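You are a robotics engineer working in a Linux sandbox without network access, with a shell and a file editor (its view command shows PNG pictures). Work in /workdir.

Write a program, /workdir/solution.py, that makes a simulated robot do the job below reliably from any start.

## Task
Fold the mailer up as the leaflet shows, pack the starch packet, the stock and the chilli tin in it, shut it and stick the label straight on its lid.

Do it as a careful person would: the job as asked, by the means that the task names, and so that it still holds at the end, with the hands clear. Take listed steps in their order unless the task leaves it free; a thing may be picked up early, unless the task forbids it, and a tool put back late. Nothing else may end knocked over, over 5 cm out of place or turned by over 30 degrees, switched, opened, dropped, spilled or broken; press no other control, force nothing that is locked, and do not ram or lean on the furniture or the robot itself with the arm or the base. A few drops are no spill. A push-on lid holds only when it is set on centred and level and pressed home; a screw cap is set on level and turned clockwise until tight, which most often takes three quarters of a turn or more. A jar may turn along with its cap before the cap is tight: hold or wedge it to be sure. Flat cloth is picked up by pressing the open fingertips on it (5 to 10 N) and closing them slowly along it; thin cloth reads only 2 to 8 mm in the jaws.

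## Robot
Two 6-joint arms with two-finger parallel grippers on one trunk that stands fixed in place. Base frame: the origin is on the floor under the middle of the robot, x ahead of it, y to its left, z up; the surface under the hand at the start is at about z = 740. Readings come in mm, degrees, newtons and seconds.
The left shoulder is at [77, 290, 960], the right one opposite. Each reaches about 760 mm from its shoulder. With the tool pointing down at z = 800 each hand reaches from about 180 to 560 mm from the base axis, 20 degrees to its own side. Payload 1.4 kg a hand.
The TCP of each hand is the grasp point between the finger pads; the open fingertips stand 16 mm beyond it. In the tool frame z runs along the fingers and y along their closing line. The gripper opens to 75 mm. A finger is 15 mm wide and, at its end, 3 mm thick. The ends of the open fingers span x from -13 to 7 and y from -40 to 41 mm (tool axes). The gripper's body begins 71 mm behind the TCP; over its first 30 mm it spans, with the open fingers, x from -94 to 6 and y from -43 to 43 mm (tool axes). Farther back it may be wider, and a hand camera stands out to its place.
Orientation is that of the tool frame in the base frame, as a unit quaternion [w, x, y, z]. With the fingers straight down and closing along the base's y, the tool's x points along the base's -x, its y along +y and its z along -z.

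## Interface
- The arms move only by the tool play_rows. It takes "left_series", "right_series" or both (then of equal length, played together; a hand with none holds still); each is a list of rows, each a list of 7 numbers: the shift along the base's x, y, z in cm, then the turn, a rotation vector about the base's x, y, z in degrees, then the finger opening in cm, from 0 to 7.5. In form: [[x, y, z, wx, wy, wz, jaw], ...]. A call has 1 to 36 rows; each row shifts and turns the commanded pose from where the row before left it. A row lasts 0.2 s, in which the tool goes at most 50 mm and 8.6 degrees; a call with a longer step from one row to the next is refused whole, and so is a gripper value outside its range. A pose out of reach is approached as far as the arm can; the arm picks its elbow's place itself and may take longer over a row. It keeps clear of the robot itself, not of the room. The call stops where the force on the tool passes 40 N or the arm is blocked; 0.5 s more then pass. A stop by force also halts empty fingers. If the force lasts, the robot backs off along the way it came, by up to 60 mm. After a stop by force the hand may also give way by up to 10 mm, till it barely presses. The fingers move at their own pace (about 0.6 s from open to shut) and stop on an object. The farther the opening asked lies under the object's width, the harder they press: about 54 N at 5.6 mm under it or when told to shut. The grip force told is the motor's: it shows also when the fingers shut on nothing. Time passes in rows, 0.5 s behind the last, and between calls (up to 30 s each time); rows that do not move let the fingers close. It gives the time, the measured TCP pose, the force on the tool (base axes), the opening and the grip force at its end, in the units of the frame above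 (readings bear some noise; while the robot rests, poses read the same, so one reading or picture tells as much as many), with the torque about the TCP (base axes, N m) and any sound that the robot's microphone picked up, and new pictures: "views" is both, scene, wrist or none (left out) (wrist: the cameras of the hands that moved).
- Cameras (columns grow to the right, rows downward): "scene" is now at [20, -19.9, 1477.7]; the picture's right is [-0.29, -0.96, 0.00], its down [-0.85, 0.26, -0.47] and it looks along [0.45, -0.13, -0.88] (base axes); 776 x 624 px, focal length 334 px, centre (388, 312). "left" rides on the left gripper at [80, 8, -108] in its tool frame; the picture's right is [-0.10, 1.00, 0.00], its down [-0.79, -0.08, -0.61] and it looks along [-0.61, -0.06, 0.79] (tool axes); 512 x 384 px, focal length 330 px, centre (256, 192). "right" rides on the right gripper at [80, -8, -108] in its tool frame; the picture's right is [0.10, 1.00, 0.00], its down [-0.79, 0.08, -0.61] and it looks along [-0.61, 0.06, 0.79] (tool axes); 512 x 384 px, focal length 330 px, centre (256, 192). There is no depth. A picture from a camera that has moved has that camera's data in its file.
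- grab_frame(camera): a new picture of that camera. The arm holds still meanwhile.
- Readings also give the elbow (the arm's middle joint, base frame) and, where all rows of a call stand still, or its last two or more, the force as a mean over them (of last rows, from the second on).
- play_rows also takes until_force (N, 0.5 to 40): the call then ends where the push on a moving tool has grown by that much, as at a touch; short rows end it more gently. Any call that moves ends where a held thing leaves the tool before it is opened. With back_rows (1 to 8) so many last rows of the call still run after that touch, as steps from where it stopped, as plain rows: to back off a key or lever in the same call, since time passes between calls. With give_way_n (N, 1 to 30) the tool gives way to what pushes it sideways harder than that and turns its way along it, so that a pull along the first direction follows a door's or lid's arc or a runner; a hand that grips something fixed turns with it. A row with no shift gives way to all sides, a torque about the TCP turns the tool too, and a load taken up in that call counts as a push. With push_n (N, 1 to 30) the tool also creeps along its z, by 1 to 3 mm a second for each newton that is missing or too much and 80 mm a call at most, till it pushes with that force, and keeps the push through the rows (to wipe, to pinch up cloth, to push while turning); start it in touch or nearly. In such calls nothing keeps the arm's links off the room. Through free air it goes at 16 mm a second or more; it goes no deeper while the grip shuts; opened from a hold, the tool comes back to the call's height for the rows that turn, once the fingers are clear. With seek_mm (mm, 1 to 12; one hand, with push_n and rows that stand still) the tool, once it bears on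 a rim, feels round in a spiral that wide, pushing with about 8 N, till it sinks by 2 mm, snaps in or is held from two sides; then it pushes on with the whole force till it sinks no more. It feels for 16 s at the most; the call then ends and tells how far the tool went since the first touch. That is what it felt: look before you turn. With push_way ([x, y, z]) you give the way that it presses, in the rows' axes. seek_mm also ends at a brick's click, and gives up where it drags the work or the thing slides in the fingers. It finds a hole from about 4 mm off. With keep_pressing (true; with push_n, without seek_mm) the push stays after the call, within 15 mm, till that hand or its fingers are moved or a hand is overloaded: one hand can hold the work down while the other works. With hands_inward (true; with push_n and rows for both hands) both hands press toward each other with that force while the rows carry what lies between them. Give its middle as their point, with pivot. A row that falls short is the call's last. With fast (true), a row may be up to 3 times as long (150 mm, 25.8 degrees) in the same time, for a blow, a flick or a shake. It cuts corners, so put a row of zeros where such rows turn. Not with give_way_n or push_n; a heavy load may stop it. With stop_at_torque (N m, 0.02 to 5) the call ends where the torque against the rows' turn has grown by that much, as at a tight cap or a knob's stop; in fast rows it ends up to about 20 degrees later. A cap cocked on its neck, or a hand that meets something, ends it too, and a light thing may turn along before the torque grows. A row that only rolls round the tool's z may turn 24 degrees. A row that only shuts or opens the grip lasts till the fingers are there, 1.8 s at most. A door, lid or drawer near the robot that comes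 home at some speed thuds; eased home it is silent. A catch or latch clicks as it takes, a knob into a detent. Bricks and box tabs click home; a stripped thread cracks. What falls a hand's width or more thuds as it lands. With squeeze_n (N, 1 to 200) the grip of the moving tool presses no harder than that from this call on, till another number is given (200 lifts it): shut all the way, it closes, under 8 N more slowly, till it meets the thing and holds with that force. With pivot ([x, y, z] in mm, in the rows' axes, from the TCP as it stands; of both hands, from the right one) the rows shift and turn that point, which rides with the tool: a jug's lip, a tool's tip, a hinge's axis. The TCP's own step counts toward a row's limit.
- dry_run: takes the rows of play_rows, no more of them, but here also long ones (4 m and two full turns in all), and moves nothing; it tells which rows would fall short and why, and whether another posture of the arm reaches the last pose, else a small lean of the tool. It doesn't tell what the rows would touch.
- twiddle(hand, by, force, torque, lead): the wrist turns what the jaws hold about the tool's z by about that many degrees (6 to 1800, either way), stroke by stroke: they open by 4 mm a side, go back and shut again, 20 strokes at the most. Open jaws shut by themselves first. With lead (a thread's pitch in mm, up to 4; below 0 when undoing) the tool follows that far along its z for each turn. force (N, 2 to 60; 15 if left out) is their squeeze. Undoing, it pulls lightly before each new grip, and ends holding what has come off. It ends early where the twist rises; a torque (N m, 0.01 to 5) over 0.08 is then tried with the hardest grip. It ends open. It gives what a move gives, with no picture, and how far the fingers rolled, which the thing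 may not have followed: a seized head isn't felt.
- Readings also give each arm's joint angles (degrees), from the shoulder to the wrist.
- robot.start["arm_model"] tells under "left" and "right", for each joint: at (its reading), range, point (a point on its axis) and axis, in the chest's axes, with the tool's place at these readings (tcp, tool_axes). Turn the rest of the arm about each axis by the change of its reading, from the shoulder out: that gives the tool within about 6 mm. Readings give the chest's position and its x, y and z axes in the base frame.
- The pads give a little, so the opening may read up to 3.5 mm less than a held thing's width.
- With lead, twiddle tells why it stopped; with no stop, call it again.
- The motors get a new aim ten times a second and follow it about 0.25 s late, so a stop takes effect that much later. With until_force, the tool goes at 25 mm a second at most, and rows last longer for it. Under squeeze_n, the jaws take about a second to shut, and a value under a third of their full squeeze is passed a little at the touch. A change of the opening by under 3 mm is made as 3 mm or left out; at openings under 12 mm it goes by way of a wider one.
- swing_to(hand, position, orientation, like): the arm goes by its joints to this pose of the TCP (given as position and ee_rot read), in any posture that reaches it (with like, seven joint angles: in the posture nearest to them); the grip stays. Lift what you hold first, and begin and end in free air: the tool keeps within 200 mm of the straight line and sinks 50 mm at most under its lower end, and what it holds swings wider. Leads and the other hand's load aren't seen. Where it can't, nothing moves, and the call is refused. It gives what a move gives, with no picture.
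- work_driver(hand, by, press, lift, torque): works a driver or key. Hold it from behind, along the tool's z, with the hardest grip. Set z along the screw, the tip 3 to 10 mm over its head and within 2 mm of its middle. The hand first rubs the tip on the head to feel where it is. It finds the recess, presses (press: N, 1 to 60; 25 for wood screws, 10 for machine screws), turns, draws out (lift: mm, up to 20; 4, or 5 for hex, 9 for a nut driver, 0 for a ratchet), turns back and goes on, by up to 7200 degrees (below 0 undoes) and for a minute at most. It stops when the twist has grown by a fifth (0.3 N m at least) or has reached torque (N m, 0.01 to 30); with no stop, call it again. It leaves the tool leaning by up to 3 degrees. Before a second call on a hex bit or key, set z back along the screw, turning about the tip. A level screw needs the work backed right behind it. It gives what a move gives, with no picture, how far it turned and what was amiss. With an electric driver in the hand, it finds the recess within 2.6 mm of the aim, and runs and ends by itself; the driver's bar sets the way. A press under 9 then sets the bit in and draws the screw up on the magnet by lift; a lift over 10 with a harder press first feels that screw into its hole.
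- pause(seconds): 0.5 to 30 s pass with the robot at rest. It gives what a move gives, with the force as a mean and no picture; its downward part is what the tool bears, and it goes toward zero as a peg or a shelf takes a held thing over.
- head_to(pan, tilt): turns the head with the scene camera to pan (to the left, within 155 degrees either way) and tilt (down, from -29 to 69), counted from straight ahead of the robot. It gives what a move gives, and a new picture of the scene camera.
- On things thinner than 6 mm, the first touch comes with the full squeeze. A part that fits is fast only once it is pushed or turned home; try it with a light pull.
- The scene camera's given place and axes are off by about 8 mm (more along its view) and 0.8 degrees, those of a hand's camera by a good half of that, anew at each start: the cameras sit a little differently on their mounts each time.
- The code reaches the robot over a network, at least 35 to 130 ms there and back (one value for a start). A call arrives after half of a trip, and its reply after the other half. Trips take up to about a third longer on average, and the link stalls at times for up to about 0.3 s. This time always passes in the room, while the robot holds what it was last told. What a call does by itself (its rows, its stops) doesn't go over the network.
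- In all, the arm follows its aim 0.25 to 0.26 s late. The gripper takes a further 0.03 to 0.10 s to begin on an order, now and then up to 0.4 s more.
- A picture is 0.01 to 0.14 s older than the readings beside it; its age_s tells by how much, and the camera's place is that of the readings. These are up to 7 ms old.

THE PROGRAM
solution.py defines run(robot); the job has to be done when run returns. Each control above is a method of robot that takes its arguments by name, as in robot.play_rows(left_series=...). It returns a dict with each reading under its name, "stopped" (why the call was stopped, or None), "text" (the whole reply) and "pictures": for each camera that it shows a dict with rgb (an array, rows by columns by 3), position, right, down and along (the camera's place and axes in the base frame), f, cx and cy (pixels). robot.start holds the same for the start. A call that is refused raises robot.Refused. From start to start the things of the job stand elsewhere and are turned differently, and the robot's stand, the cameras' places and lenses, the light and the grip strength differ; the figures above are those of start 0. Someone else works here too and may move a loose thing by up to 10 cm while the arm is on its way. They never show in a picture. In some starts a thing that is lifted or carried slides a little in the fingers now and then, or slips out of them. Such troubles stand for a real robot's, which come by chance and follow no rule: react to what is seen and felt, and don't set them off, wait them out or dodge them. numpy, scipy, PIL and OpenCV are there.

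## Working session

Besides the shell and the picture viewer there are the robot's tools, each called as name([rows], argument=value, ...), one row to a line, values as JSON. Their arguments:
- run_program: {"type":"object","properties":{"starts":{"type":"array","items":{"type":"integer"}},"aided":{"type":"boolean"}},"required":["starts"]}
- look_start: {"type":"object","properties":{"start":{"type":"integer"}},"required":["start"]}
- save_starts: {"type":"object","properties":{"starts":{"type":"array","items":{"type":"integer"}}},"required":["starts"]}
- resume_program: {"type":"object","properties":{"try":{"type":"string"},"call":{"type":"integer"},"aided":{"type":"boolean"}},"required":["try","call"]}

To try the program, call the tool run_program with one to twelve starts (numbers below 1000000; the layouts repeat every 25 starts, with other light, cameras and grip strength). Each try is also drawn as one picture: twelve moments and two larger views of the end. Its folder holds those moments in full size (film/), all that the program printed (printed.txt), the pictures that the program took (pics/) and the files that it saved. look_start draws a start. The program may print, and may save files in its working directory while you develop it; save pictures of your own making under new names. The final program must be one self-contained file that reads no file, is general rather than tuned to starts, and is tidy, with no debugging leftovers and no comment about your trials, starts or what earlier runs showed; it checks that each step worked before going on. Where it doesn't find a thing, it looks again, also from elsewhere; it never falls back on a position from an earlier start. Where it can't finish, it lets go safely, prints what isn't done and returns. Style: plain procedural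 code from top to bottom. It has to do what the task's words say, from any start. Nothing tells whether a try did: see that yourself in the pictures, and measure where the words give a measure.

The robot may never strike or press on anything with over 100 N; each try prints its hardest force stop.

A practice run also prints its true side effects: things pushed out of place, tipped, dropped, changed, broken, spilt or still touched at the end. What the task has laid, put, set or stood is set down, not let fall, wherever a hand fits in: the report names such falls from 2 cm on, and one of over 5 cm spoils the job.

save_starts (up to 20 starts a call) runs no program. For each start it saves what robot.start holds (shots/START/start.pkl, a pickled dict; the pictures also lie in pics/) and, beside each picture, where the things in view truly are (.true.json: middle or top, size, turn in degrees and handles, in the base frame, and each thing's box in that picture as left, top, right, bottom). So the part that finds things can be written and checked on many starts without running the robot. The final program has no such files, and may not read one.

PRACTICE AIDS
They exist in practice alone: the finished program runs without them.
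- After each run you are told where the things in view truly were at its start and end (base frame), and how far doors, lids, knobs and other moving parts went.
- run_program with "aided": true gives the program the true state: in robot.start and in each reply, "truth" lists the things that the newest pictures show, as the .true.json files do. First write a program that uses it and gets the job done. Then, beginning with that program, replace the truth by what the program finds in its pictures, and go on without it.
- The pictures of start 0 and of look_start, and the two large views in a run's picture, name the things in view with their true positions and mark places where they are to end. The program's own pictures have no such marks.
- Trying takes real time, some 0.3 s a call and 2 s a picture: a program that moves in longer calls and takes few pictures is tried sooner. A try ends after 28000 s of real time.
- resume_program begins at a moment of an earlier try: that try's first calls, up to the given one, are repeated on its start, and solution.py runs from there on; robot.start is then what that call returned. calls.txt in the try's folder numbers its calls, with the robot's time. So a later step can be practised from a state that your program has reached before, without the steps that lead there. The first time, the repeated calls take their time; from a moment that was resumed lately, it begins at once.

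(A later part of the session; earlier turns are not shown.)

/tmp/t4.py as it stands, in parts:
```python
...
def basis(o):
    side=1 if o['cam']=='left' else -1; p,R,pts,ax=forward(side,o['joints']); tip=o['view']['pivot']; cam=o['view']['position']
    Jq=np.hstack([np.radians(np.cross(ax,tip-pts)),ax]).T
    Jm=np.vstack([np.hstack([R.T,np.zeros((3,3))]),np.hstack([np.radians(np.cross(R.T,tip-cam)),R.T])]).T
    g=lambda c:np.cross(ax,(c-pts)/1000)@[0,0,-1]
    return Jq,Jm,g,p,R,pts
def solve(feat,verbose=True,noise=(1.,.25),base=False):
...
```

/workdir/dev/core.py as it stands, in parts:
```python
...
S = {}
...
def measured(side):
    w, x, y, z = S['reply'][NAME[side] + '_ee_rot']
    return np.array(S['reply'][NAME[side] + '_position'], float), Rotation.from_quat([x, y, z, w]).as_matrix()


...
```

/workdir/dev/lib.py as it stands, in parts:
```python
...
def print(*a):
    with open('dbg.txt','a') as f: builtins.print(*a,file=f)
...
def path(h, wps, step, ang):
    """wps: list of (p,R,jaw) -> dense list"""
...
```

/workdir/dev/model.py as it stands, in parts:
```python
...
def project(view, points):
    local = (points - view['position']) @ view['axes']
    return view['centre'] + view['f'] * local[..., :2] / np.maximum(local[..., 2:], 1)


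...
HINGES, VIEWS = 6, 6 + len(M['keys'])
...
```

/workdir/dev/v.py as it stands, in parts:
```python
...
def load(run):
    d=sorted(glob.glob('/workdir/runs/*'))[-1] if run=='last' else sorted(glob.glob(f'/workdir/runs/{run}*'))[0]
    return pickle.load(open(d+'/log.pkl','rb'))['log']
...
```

```bash
cd /workdir; cat > /tmp/t5.py <<'E'
import sys; sys.path.insert(0,'/tmp')
from t4 import *
from scipy.optimize import least_squares
def run(kinds,noise=(.5,.15),show=False):
    R_=[];TH=[]
    for g in sorted({(o['st'],o['cam']) for o in out}):
        os=[o for o in out if (o['st'],o['cam'])==g]; side=1 if g[1]=='left' else -1
        Ws=[np.linalg.cholesky(np.linalg.inv(np.linalg.inv(o['N'])*.5+np.diag([noise[0]**2]*3+[noise[1]**2]*3))).T for o in os]
        A=[]
        for o in os:
            Jq,Jm,gr,p,R,pts=basis(o); q=o['joints']; tip=o['view']['pivot']; cols=[Jq*3,Jm*[4,4,4,.5,.5,.5]]
            B=np.zeros((6,3)); B[0,0]=B[1,1]=.4; B[5,2]=.3; B[:3,2]=.3*np.radians(np.cross([0,0,1],tip-o['x'][:3])); cols.append(B)
            h=gr(p+R@[-15,0,-100])
            if 'grav' in kinds: cols.append((Jq*h)[:,1:5]*6)
            if 'gain' in kinds: cols.append(Jq*(q-[20,40,90,50,90,0])*.02)
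            if 'ecc' in kinds: cols+= [Jq*np.sin(np.radians(q))*1,Jq*np.cos(np.radians(q))*1]
            if 'ecc2' in kinds: cols+= [Jq*np.sin(np.radians(2*q))*.5,Jq*np.cos(np.radians(2*q))*.5]
            if 'lash' in kinds: cols.append((Jq*np.tanh(h/.01))[:,3:]*.5)
            if 'links' in kinds:
                d=np.diff(pts,axis=0)[[1,2,3]]; cols.append(np.vstack([(d/np.linalg.norm(d,axis=1)[:,None]).T*2,np.zeros((3,3))]))
            if 'base' in kinds: cols.append(np.vstack([np.hstack([np.eye(3)*2,np.zeros((3,3))]),np.hstack([np.radians(np.cross(np.eye(3),tip-pts[0])),np.eye(3)])*.5]).T)
            if 'f' in kinds:
                d=o['view']['axes'][:,2]; dist=(o['view']['position'][2]-740)/max(.3,-d[2]); cols.append(np.r_[d*dist*.01,0,0,0][:,None])
            A.append(np.hstack(cols))
        w=np.ones(len(os)); n=A[0].shape[1]
        for it in range(5):
            N=np.eye(n)+sum(k*(W@a).T@(W@a) for a,W,k in zip(A,Ws,w)); b=sum(k*(W@a).T@W@o['x'][VIEWS:] for a,W,k,o in zip(A,Ws,w,os))
            th=np.linalg.solve(N,b); r=np.array([o['x'][VIEWS:]-a@th for o,a in zip(os,A)]); w=1/(1+np.array([((W@x)**2).sum() for x,W in zip(r,Ws)])/25)
        for a,W,k,o in zip(A,Ws,w,os):
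            t=np.linalg.solve(N-k*(W@a).T@(W@a),b-k*(W@a).T@W@o['x'][VIEWS:]); R_.append([*(o['x'][VIEWS:]-a@t),o['n'],side,((W@(o['x'][VIEWS:]-a@t))**2).sum()])
        TH.append(th)
    R_=np.array(R_); print(kinds,'LOO mad',np.median(abs(R_[:,:6]),0)*1.48,'chi',np.median(R_[:,8]).round(1))
    if show:
        for n in range(3,20): m=R_[R_[:,6]==n]; x=m[:,:6]*np.where(m[:,7:8]>0,1,[1,-1,1,-1,1,-1]); print(n,x.mean(0),x.std(0))
    return np.array(TH)
for k in ([],['grav'],['gain'],['ecc'],['ecc2'],['lash'],['links'],['base'],['f'],['grav','gain','lash','links','base','f']): T=run(k); print('     ',T.mean(0)[15:],T.std(0)[15:])
run([],show=True)
E
python3 /tmp/t5.py
```

```text
[] LOO mad [1.76 1.93 1.71 0.41 0.38 0.37] chi 18.7
      [] []
['grav'] LOO mad [1.52 1.67 1.68 0.4  0.39 0.35] chi 13.5
      [ 0.03  0.1   0.66 -0.16] [0.41 0.19 0.85 0.66]
['gain'] LOO mad [1.52 1.58 1.62 0.42 0.35 0.37] chi 12.8
      [-0.07 -0.23 -0.22 -0.41  0.13 -0.08] [0.45 0.38 0.47 0.26 0.19 0.11]
['ecc'] LOO mad [1.61 1.6  1.56 0.4  0.4  0.34] chi 13.2
      [-0.15 -0.33  0.1  -0.36  0.38 -0.1  -0.11 -0.09  0.22  0.27 -0.05 -0.01] [0.53 0.34 0.31 0.38 0.4  0.19 0.67 0.43 0.6  0.28 0.22 0.22]
['ecc2'] LOO mad [1.66 1.69 1.58 0.42 0.41 0.34] chi 13.2
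      [-0.12 -0.39  0.22 -0.19 -0.01 -0.03  0.11  0.1  -0.18  0.45 -0.29 -0.09] [0.51 0.4  0.6  0.3  0.25 0.42 0.78 0.39 0.23 0.15 0.32 0.27]
['lash'] LOO mad [1.63 1.85 1.69 0.4  0.42 0.37] chi 16.2
      [ 0.29 -0.01 -0.04] [0.58 0.1  0.3 ]
['links'] LOO mad [1.34 1.61 1.47 0.38 0.36 0.37] chi 12.5
      [-0.29  0.52 -1.03] [1.62 1.82 0.86]
['base'] LOO mad [1.34 1.83 1.55 0.42 0.37 0.37] chi 12.5
      [ 0.76 -0.32 -1.29 -0.08 -1.14  0.01] [2.92 1.48 0.41 0.84 0.38 0.03]
['f'] LOO mad [1.81 2.01 1.48 0.41 0.38 0.35] chi 19.2
      [-0.76] [0.57]
['grav', 'gain', 'lash', 'links', 'base', 'f'] LOO mad [1.38 1.85 1.39 0.39 0.36 0.38] chi 12.1
      [-0.11  0.28  0.37  0.42 -0.15  0.19 -0.12 -0.19  0.12 -0.09  0.09  0.11 -0.15 -0.43  0.01  0.59  0.57  0.03 -0.74 -0.18 -1.26  0.01 -0.63] [0.17 0.18 0.52 0.3  0.41 0.37 0.24 0.3  0.13 0.1  0.11 0.11 0.32 0.93 0.52 0.75 1.23 0.66 0.22 0.81 0.35 0.03 0.45]
[] LOO mad [1.76 1.93 1.71 0.41 0.38 0.37] chi 18.7
3 [-0.94 -0.33  1.15 -0.07 -0.02  0.08] [1.26 0.87 1.24 0.16 0.17 0.13]
4 [-0.2  -0.23  0.41  0.28  0.01  0.02] [1.29 1.11 1.19 0.32 0.35 0.33]
5 [-0.56 -2.09 -0.16  0.15 -0.55  0.09] [2.83 2.67 2.13 0.61 0.67 0.29]
6 [-0.75 -0.53 -0.5   0.42  0.07  0.13] [2.26 2.33 1.26 0.44 0.26 0.55]
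7 [ 0.71  0.19  0.62  0.11 -0.09  0.19] [1.52 0.74 1.88 0.31 0.28 0.22]
8 [-0.12 -2.43 -0.04 -0.14 -0.47  0.13] [2.63 1.03 1.58 0.64 0.36 0.45]
9 [ 0.83 -1.26 -1.21  0.33 -0.23  0.13] [1.44 1.94 1.82 0.58 0.47 0.35]
10 [-0.35  0.34  1.21 -0.12  0.24  0.15] [2.21 2.49 0.84 0.31 0.22 0.42]
11 [-0.4   4.15 -0.67 -0.3   0.32  0.23] [1.69 2.96 1.51 0.53 0.29 0.32]
12 [ 0.1  -1.56 -1.18 -0.11 -0.17 -0.02] [2.83 2.33 3.5  0.37 0.5  0.47]
13 [-0.56  0.83  1.    0.15  0.13  0.19] [1.59 0.97 1.93 0.24 0.27 0.23]
14 [ 0.61  0.73  1.15 -0.22 -0.04 -0.11] [0.87 1.65 2.63 0.72 0.41 0.73]
15 [-0.16  1.64  0.16 -0.64 -0.45 -0.54] [2.58 2.42 3.37 0.88 0.79 0.49]
16 [ 0.43 -0.63 -0.11 -0.48 -0.1  -0.1 ] [1.26 2.02 1.17 0.5  0.24 0.18]
17 [-0.46  1.46 -0.38 -0.19 -0.2  -0.11] [1.63 2.64 3.26 0.41 0.61 0.45]
18 [-2.93 -1.44  1.05  0.26  0.19  0.07] [3.57 2.05 2.34 0.38 0.35 0.52]
19 [-0.68  0.01  0.77  0.17 -0.04  0.22] [1.35 0.91 1.27 0.18 0.2  0.17]
```

```bash
cd /workdir; cat >> dev/model.py <<'E'


def fingertips(picture, guesses):
    """Pixels of the two fingertips: the top ends of the dark shapes near the guesses."""
    tips = []
    for column, row in np.round(guesses).astype(int):
        patch = cv2.resize(picture['rgb'][row - 35:row + 45, column - 35:column + 35].max(2), None, fx=4, fy=4, interpolation=cv2.INTER_CUBIC)
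        light = np.median(patch[:60])
        dark = np.percentile(patch[-60:], 10)
        count, labels, stats, _ = cv2.connectedComponentsWithStats((patch < (light + dark) / 2).astype(np.uint8))
        if count < 2 or light < 1.8 * dark:
            return None
        rows, columns = np.nonzero(labels == 1 + stats[1:, cv2.CC_STAT_AREA].argmax())
        end = rows < rows.min() + 12
        tips.append([column - 35 + (columns[end].mean() + 0.5) / 4, row - 35 + rows.min() / 4])
    return np.array(tips)
E
cat > /tmp/t6.py <<'E'
import sys; sys.path.insert(0,'/tmp')
from t4 import *
def one(r,cam):
    S['reply']=r; p,R=measured(1 if cam=='left' else -1); pic=r['pictures'][cam]; J=r[cam+'_width']
    v=dict(position=np.array(pic['position']),axes=np.array([pic['right'],pic['down'],pic['along']]).T,f=pic['f'],centre=np.array([pic['cx'],pic['cy']]))
    P=np.array([[6,s*(J/2+1),16] for s in (-1,1)]); g=project(v,p+P@R.T); t=fingertips(pic,g)
    return None if t is None else (t-g).ravel(),R.T@(v['position']-p),R.T@v['axes'],J
for st in (1,5,8,12,17,27):
    L=load(f'056_start{st}')
    for cam in ('left','right'):
        d=[one(e['r'],cam) for e in L if cam in e['r'].get('pictures',{}) and e['r'][cam+'_width']>70]
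        x=np.array([a[0] for a in d if a[0] is not None]); print(st,cam,len(x),np.median(x,0),np.median(abs(x-np.median(x,0)),0),np.abs(x-np.median(x,0)).max(),[a[3] for a in d][:4])
print(d[0][1],d[0][2])
for cam in ('left','right'):
    x=[one(pickle.load(open(f'shots/{s}/start.pkl','rb')),cam)[0] for s in range(25)]; x=np.array([a for a in x if a is not None])
    print(cam,len(x),np.median(x,0),x.std(0)); print((x[:,2]-x[:,0]).round(1))
E
python3 /tmp/t6.py
```

```text
1 left 9 [-4.23  8.15 -7.82  9.42] [0.14 0.46 0.22 0.57] 2.746432983994225 [75.0, 75.0, 75.0, 75.0]
1 right 9 [-1.54  2.39  0.19  2.43] [0.6  0.69 0.54 0.68] 3.976241414659569 [75.0, 75.0, 74.8, 74.8]
5 left 9 [-5.46  9.59 -1.93  9.99] [0.57 0.44 0.33 0.43] 2.8943073198056766 [74.9, 74.9, 74.9, 74.9]
5 right 9 [ 9.98  1.29 11.3   0.52] [0.65 0.4  0.7  0.51] 3.357157182190008 [74.9, 74.9, 74.9, 74.9]
8 left 9 [-6.52  5.2  -1.68  6.08] [0.49 1.3  0.47 0.18] 29.019176892033812 [75.0, 75.0, 74.6, 74.6]
8 right 9 [ 0.45 -1.47 20.11  1.34] [0.41 0.69 0.54 0.89] 6.610385435609601 [75.0, 75.0, 75.0, 75.0]
12 left 9 [-7.07  1.35  2.   -0.16] [0.6  0.77 0.34 0.72] 2.479363702384802 [74.9, 74.9, 74.9, 74.9]
12 right 9 [-8.1  -3.    2.43 -0.78] [0.13 0.73 0.32 0.62] 31.733333320773824 [74.9, 74.9, 74.9, 74.9]
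17 left 9 [-10.65  -5.18  -8.24  -6.35] [0.42 0.71 0.51 0.39] 3.666933009975878 [74.9, 74.9, 74.9, 74.9]
17 right 9 [ 0.78  2.22 10.58  3.36] [1.15 1.03 0.3  0.7 ] 30.483352396144795 [74.9, 74.9, 74.9, 74.9]
27 left 9 [ -5.35  -7.41   6.08 -10.87] [0.27 0.48 0.5  0.51] 3.400890288781113 [75.0, 75.0, 74.5, 74.5]
27 right 9 [ 3.08  2.73 -0.23  1.22] [1.92 0.9  0.45 0.89] 34.66045056606973 [75.0, 75.0, 75.0, 75.0]
[  78.41   -7.78 -107.75] [[ 0.1  -0.79 -0.61]
 [ 1.    0.08  0.06]
 [ 0.   -0.61  0.79]]
left 25 [-4.35  1.83  0.81  1.32] [10.03  6.89  9.95  8.35]
[ 0.4 -3.4 -3.8 28.9 21.   3.5  1.7  6.1  5.2 14.6 -2.3 27.8  9.7  9.7  3.5  5.5 12.3  3.1  4.4  1.5 16.1  8.2  6.5  5.1  4.5]
right 22 [ 2.92 -2.88  1.92 -0.31] [15.24 11.22 10.45 10.96]
[  5.1 -18.4  -2.5 -22.4   1.5  34.1   0.6  19.8  -1.2   8.8   7.5 -46.8 -26.7   2.1   6.6 -15.1  15.  -43.9   2.2 -26.3 -32.1  -2.7]
```

```bash
cd /workdir; ls; ls dev; wc -l dev/*.py
```

```text
dev
pics
runs
shots
solution.py
start0
D.pkl
__pycache__
core.py
fitkin.py
fitkin2.py
h.py
lag.py
lay.py
lib.py
model.py
mont.py
out.sh
steps.py
truths.py
v.py
vis.py
  145 dev/core.py
   31 dev/fitkin.py
   38 dev/fitkin2.py
   58 dev/h.py
   20 dev/lag.py
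   10 dev/lay.py
  140 dev/lib.py
  226 dev/model.py
   28 dev/mont.py
  316 dev/steps.py
    7 dev/truths.py
   28 dev/v.py
   23 dev/vis.py
 1070 total
```

```bash
cd /workdir; cat dev/core.py dev/h.py
```

```text
import numpy as np
from scipy.spatial.transform import Rotation

LEFT, RIGHT = 1, -1
NAME = {LEFT: 'left', RIGHT: 'right'}
TABLE = 740.0
DOWN = np.diag([-1.0, 1.0, -1.0])
MIRROR = np.diag([1.0, -1.0, 1.0])
LINKS = np.array([[20.1, 0, 0], [0, 0, 263.8], [-60.1, 0, 244.9], [0, 0, 73.8], [0, 0, 0], [43.9, 0, 166.3]])
STIFFNESS = np.array([80.0, 72, 65, 13, 13, 10])
FRICTION = np.array([0.18, 0.62, 0.4, 0.25, 0.3, 0.3])
S = {}


def turn(vector):
    return Rotation.from_rotvec(vector, degrees=True).as_matrix()


def turn_of(R):
    return Rotation.from_matrix(R).as_rotvec(degrees=True)


def spin(axis, degrees):
    c, s = cos_sin(degrees)
    i, j = (axis + 1) % 3, (axis + 2) % 3
    R = np.eye(3)
    R[i, i], R[i, j], R[j, i], R[j, j] = c, -s, s, c
    return R


def cos_sin(degrees):
    return np.cos(np.radians(degrees)), np.sin(np.radians(degrees))


def forward(side, q):
    p, R, points, axes = np.array([60.0, side * 300, 959.8]), np.eye(3), [], []
    for angle, axis, sign, link in zip(q - [0, 0, 0, 0, 90, 0], (2, 1, 1, 1, 0, 2), (-side, 1, 1, 1, -side, -side), LINKS):
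        points.append(p)
        axes.append(sign * R[:, axis])
        R = R @ spin(axis, sign * angle)
        p = p + R @ link
    return p, R, np.array(points), np.array(axes)


def inverse(side, p, R):
    wrist = p - R @ LINKS[5] - [60, side * 300, 959.8]
    heading = np.degrees(np.arctan2(wrist[1], wrist[0]))
    local = spin(2, -heading) @ R
    pitch = np.degrees(np.arctan2(local[0, 2], local[2, 2])) % 360
    swing = np.degrees(np.arcsin(np.clip(local[1, 2], -1, 1)))
    rest = spin(0, swing) @ spin(1, -pitch) @ local
    roll = np.degrees(np.arctan2(rest[1, 0], rest[0, 0]))
    c, s = cos_sin(pitch)
    out, up = np.hypot(wrist[0], wrist[1]) - 20.1 - 73.8 * s, wrist[2] - 73.8 * c
    upper, lower = 263.8, np.hypot(60.1, 244.9)
    bend = np.arccos(np.clip((out ** 2 + up ** 2 - upper ** 2 - lower ** 2) / (2 * upper * lower), -1, 1))
    shoulder = np.degrees(np.arctan2(out, up) - np.arctan2(lower * np.sin(bend), upper + lower * np.cos(bend)))
    elbow = np.degrees(bend + np.arctan2(60.1, 244.9))
    return np.array([-side * heading, shoulder, elbow, pitch - shoulder - elbow, 90 + side * swing, -side * roll])


def measured(side):
    w, x, y, z = S['reply'][NAME[side] + '_ee_rot']
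    return np.array(S['reply'][NAME[side] + '_position'], float), Rotation.from_quat([x, y, z, w]).as_matrix()


def rebase(side):
    p, R = measured(side)
    S['command'][side] = p, R
    S['aim'][side] = p, R, S['aim'][side][2], np.zeros(3)
    S['lead'][side] = np.zeros(6)


def trim(side):
    (p, R), aim, command = measured(side), S['aim'][side], S['command'][side]
    S['command'][side] = command[0] + p - aim[0], R @ aim[1].T @ command[1]


def begin(robot):
    S.update(robot=robot, reply=robot.start, command={}, aim={}, lead={})
    for side in NAME:
        S['aim'][side] = None, None, robot.start[NAME[side] + '_width'], None
        rebase(side)


def tool(yaw=0, lean=0, toward=0):
    return spin(2, toward) @ spin(1, -lean) @ spin(2, yaw - toward) @ DOWN


def pose(side, point, R, jaw, finger=0, push=(0, 0, 0)):
    """Aim of a hand, given for the left hand in the mailer's frame and mirrored for the right one."""
    origin, axes = S['mailer']
    flip = MIRROR if side == RIGHT else np.eye(3)
    R, tip, offset = axes @ flip @ R @ flip, origin + axes @ flip @ point, flip @ [2, finger * jaw / 2, 16]
    for _ in range(20):
        q = inverse(side, tip - R @ offset, R)
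        if q[2] > 30 and q[3] < 82:
            break
        R = turn(-2 * axes[:, 1]) @ R
    return tip - R @ offset, R, jaw, axes @ flip @ push


def between(start, aims, speed):
    dense = []
    for aim in aims:
        (p, R, jaw, push), rotation = start, turn_of(aim[1] @ start[1].T)
        count = np.ceil(max(np.linalg.norm(aim[0] - p) / speed, np.linalg.norm(rotation) / min(6.0, 1 + speed / 2),
                            np.linalg.norm(aim[3] - push) / max(2.0, speed / 5), 1e-3))
        for share in np.arange(1, count + 1) / count:
            dense.append((p + share * (aim[0] - p), turn(share * rotation) @ R, jaw + share * (aim[2] - jaw), push + share * (aim[3] - push)))
        start = aim
    return dense


def row_to(side, aim):
    before = inverse(side, *S['aim'][side][:2])
    q = inverse(side, *aim[:2])
    S['lead'][side] = np.clip(S['lead'][side] + 2 * (q - before), -FRICTION, FRICTION)
    p0, R0, points, axes = forward(side, q)
    torque = np.cross(axes, (p0 + R0 @ [2, 0, 16] - points) / 1000) @ aim[3]
    p1, R1 = forward(side, q + S['lead'][side] + np.degrees(torque / STIFFNESS))[:2]
    p, R = aim[0] + p1 - p0, R1 @ R0.T @ aim[1]
    shift, rotation = p - S['command'][side][0], turn_of(R @ S['command'][side][1].T)
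    shift, rotation = shift * min(1, 49 / (np.linalg.norm(shift) + 1e-9)), rotation * min(1, 8.5 / (np.linalg.norm(rotation) + 1e-9))
    S['command'][side] = S['command'][side][0] + shift, turn(rotation) @ S['command'][side][1]
    S['aim'][side] = aim
    return [*map(float, shift / 10), *map(float, rotation), float(np.clip(aim[2] / 10, 0, 7.5))]


def move(paths, speed=35, rest=0, free=False, **options):
    dense = {side: between(S['aim'][side], aims, speed) for side, aims in paths.items()}
    count = max(map(len, dense.values())) + rest
    views = options.pop('views', 'none')
    for first in range(0, count, 36):
        rows = {NAME[side] + '_series': [row_to(side, aims[min(i, len(aims) - 1)]) for i in range(first, min(count, first + 36))]
                for side, aims in dense.items()}
        reply = S['reply'] = S['robot'].play_rows(**rows, **options, views=views if first + 36 >= count else 'none')
        short = any('out of reach' in key for key in reply)
        if reply['stopped'] or short:
            for side in NAME if reply['stopped'] else paths:
                rebase(side)
            return False
    for side in paths if free else ():
        trim(side)
    return True
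"""dev harness: logging, resume, truth"""
import sys, pickle, builtins, copy, os, glob
sys.path.insert(0,'/workdir/dev')
import numpy as np
import core
from core import *
np.set_printoptions(precision=1, suppress=True, linewidth=200)
H={'n':0,'log':[],'truth':{},'seen':[]}
def dbg(*a):
    with open('dbg.txt','a') as f: builtins.print(*a,file=f)
def snap(): return copy.deepcopy({k:v for k,v in S.items() if k not in('robot','reply')})
class Wrap:
    def __init__(s,r): s.r=r; s.start=r.start; s.Refused=r.Refused
    def __getattr__(s,n):
        f=getattr(s.r,n)
        def g(**k):
            if H['log']: H['log'][-1].setdefault('after',H.pop('mark',None))
            r=f(**k); H['n']+=1
            for t in r.get('truth',[]): H['truth'][t['name']]=t
            H['seen']=[t['name'] for t in r.get('truth',[])]
            H['log'].append({'n':H['n'],'S':snap(),'r':dict(r),'call':n})
            if r.get('stopped'): dbg(f"#{H['n']} STOPPED",r['stopped'])
            for key in r:
                if key not in('stopped','text','time','truth','pictures') and not key.startswith(('left_','right_','chest','head','stop')) and 'joints allow' not in key: dbg(f"   #{H['n']} >>",key,r[key])
            return r
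        return g
def mark(tag):
    """checkpoint: state after the last call"""
    H['log'][-1]['S']=snap(); H['log'][-1]['tag']=tag; dbg(f"=== {tag}: call {H['n']} t={S['reply']['time']}")
def harness(robot,main,prev=None,call=None):
    w=Wrap(robot); begin(w)
    for t in robot.start.get('truth',[]): H['truth'][t['name']]=t
    if prev:
        for e in pickle.load(open(glob.glob(f'/workdir/runs/{prev}*')[0]+'/log.pkl','rb'))['log']:
            if e['n']<=call:
                H['n']=e['n']; S.update(e['S'])
                for t in e['r'].get('truth',[]): H['truth'][t['name']]=t
                H['log'].append({**e,'r':{k:v for k,v in e['r'].items() if k!='pictures'}})
    try: main()
    finally: pickle.dump({'log':H['log']},open('log.pkl','wb'))
def true_frame():
    t=H['truth']['mailer']; S['mailer']=(np.array([t['centre'][0],t['centre'][1],740.]),spin(2,t['yaw']+90))
def ang(n): return H['truth']['mailer '+n]['now']
def angles():
    return ' '.join(f"{''.join(w[0] for w in n.split()[1:]).upper()}={t['now']:.0f}{'' if n in H['seen'] else '?'}" for n,t in sorted(H['truth'].items()) if 'now' in t and abs(t['now'])>0.9 and not (H.get('brief') and abs(t['now']-88)<10 and not any(k in n for k in ('lid','tuck'))))
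def st(tag=''):
    o,A=S['mailer']; s=''
    for side in NAME:
        p,R=measured(side); n=NAME[side]
        e=A.T@(p+R@[2,0,16]-S['aim'][side][0]-S['aim'][side][1]@[2,0,16])
        s+=f"{n[0].upper()}{(A.T@(p+R@[2,0,16]-o)).round().astype(int)}e{e.round().astype(int)}F{np.round(S['reply'][n+'_wrist_force']).astype(int)}w{S['reply'][n+'_width']:.0f} "
    m=H['truth'].get('mailer')
    if m: s+=f"M{np.array(m['centre'],int)}{m['yaw']:.0f},{m['tilt']} "
    dbg(f"#{H['n']} {tag} "+' '.join(s.split())+' '+angles())
QMIN=np.array([-148.,-88,2,-88,2,-118]); QMAX=np.array([173.,118,175,88,178,118])
def margin(side,aim):
    q=inverse(side,*aim[:2]); m=np.minimum(q-QMIN,QMAX-q); m[2]=min(m[2],q[2]-13.8)
    return m.min(),int(m.argmin())
```

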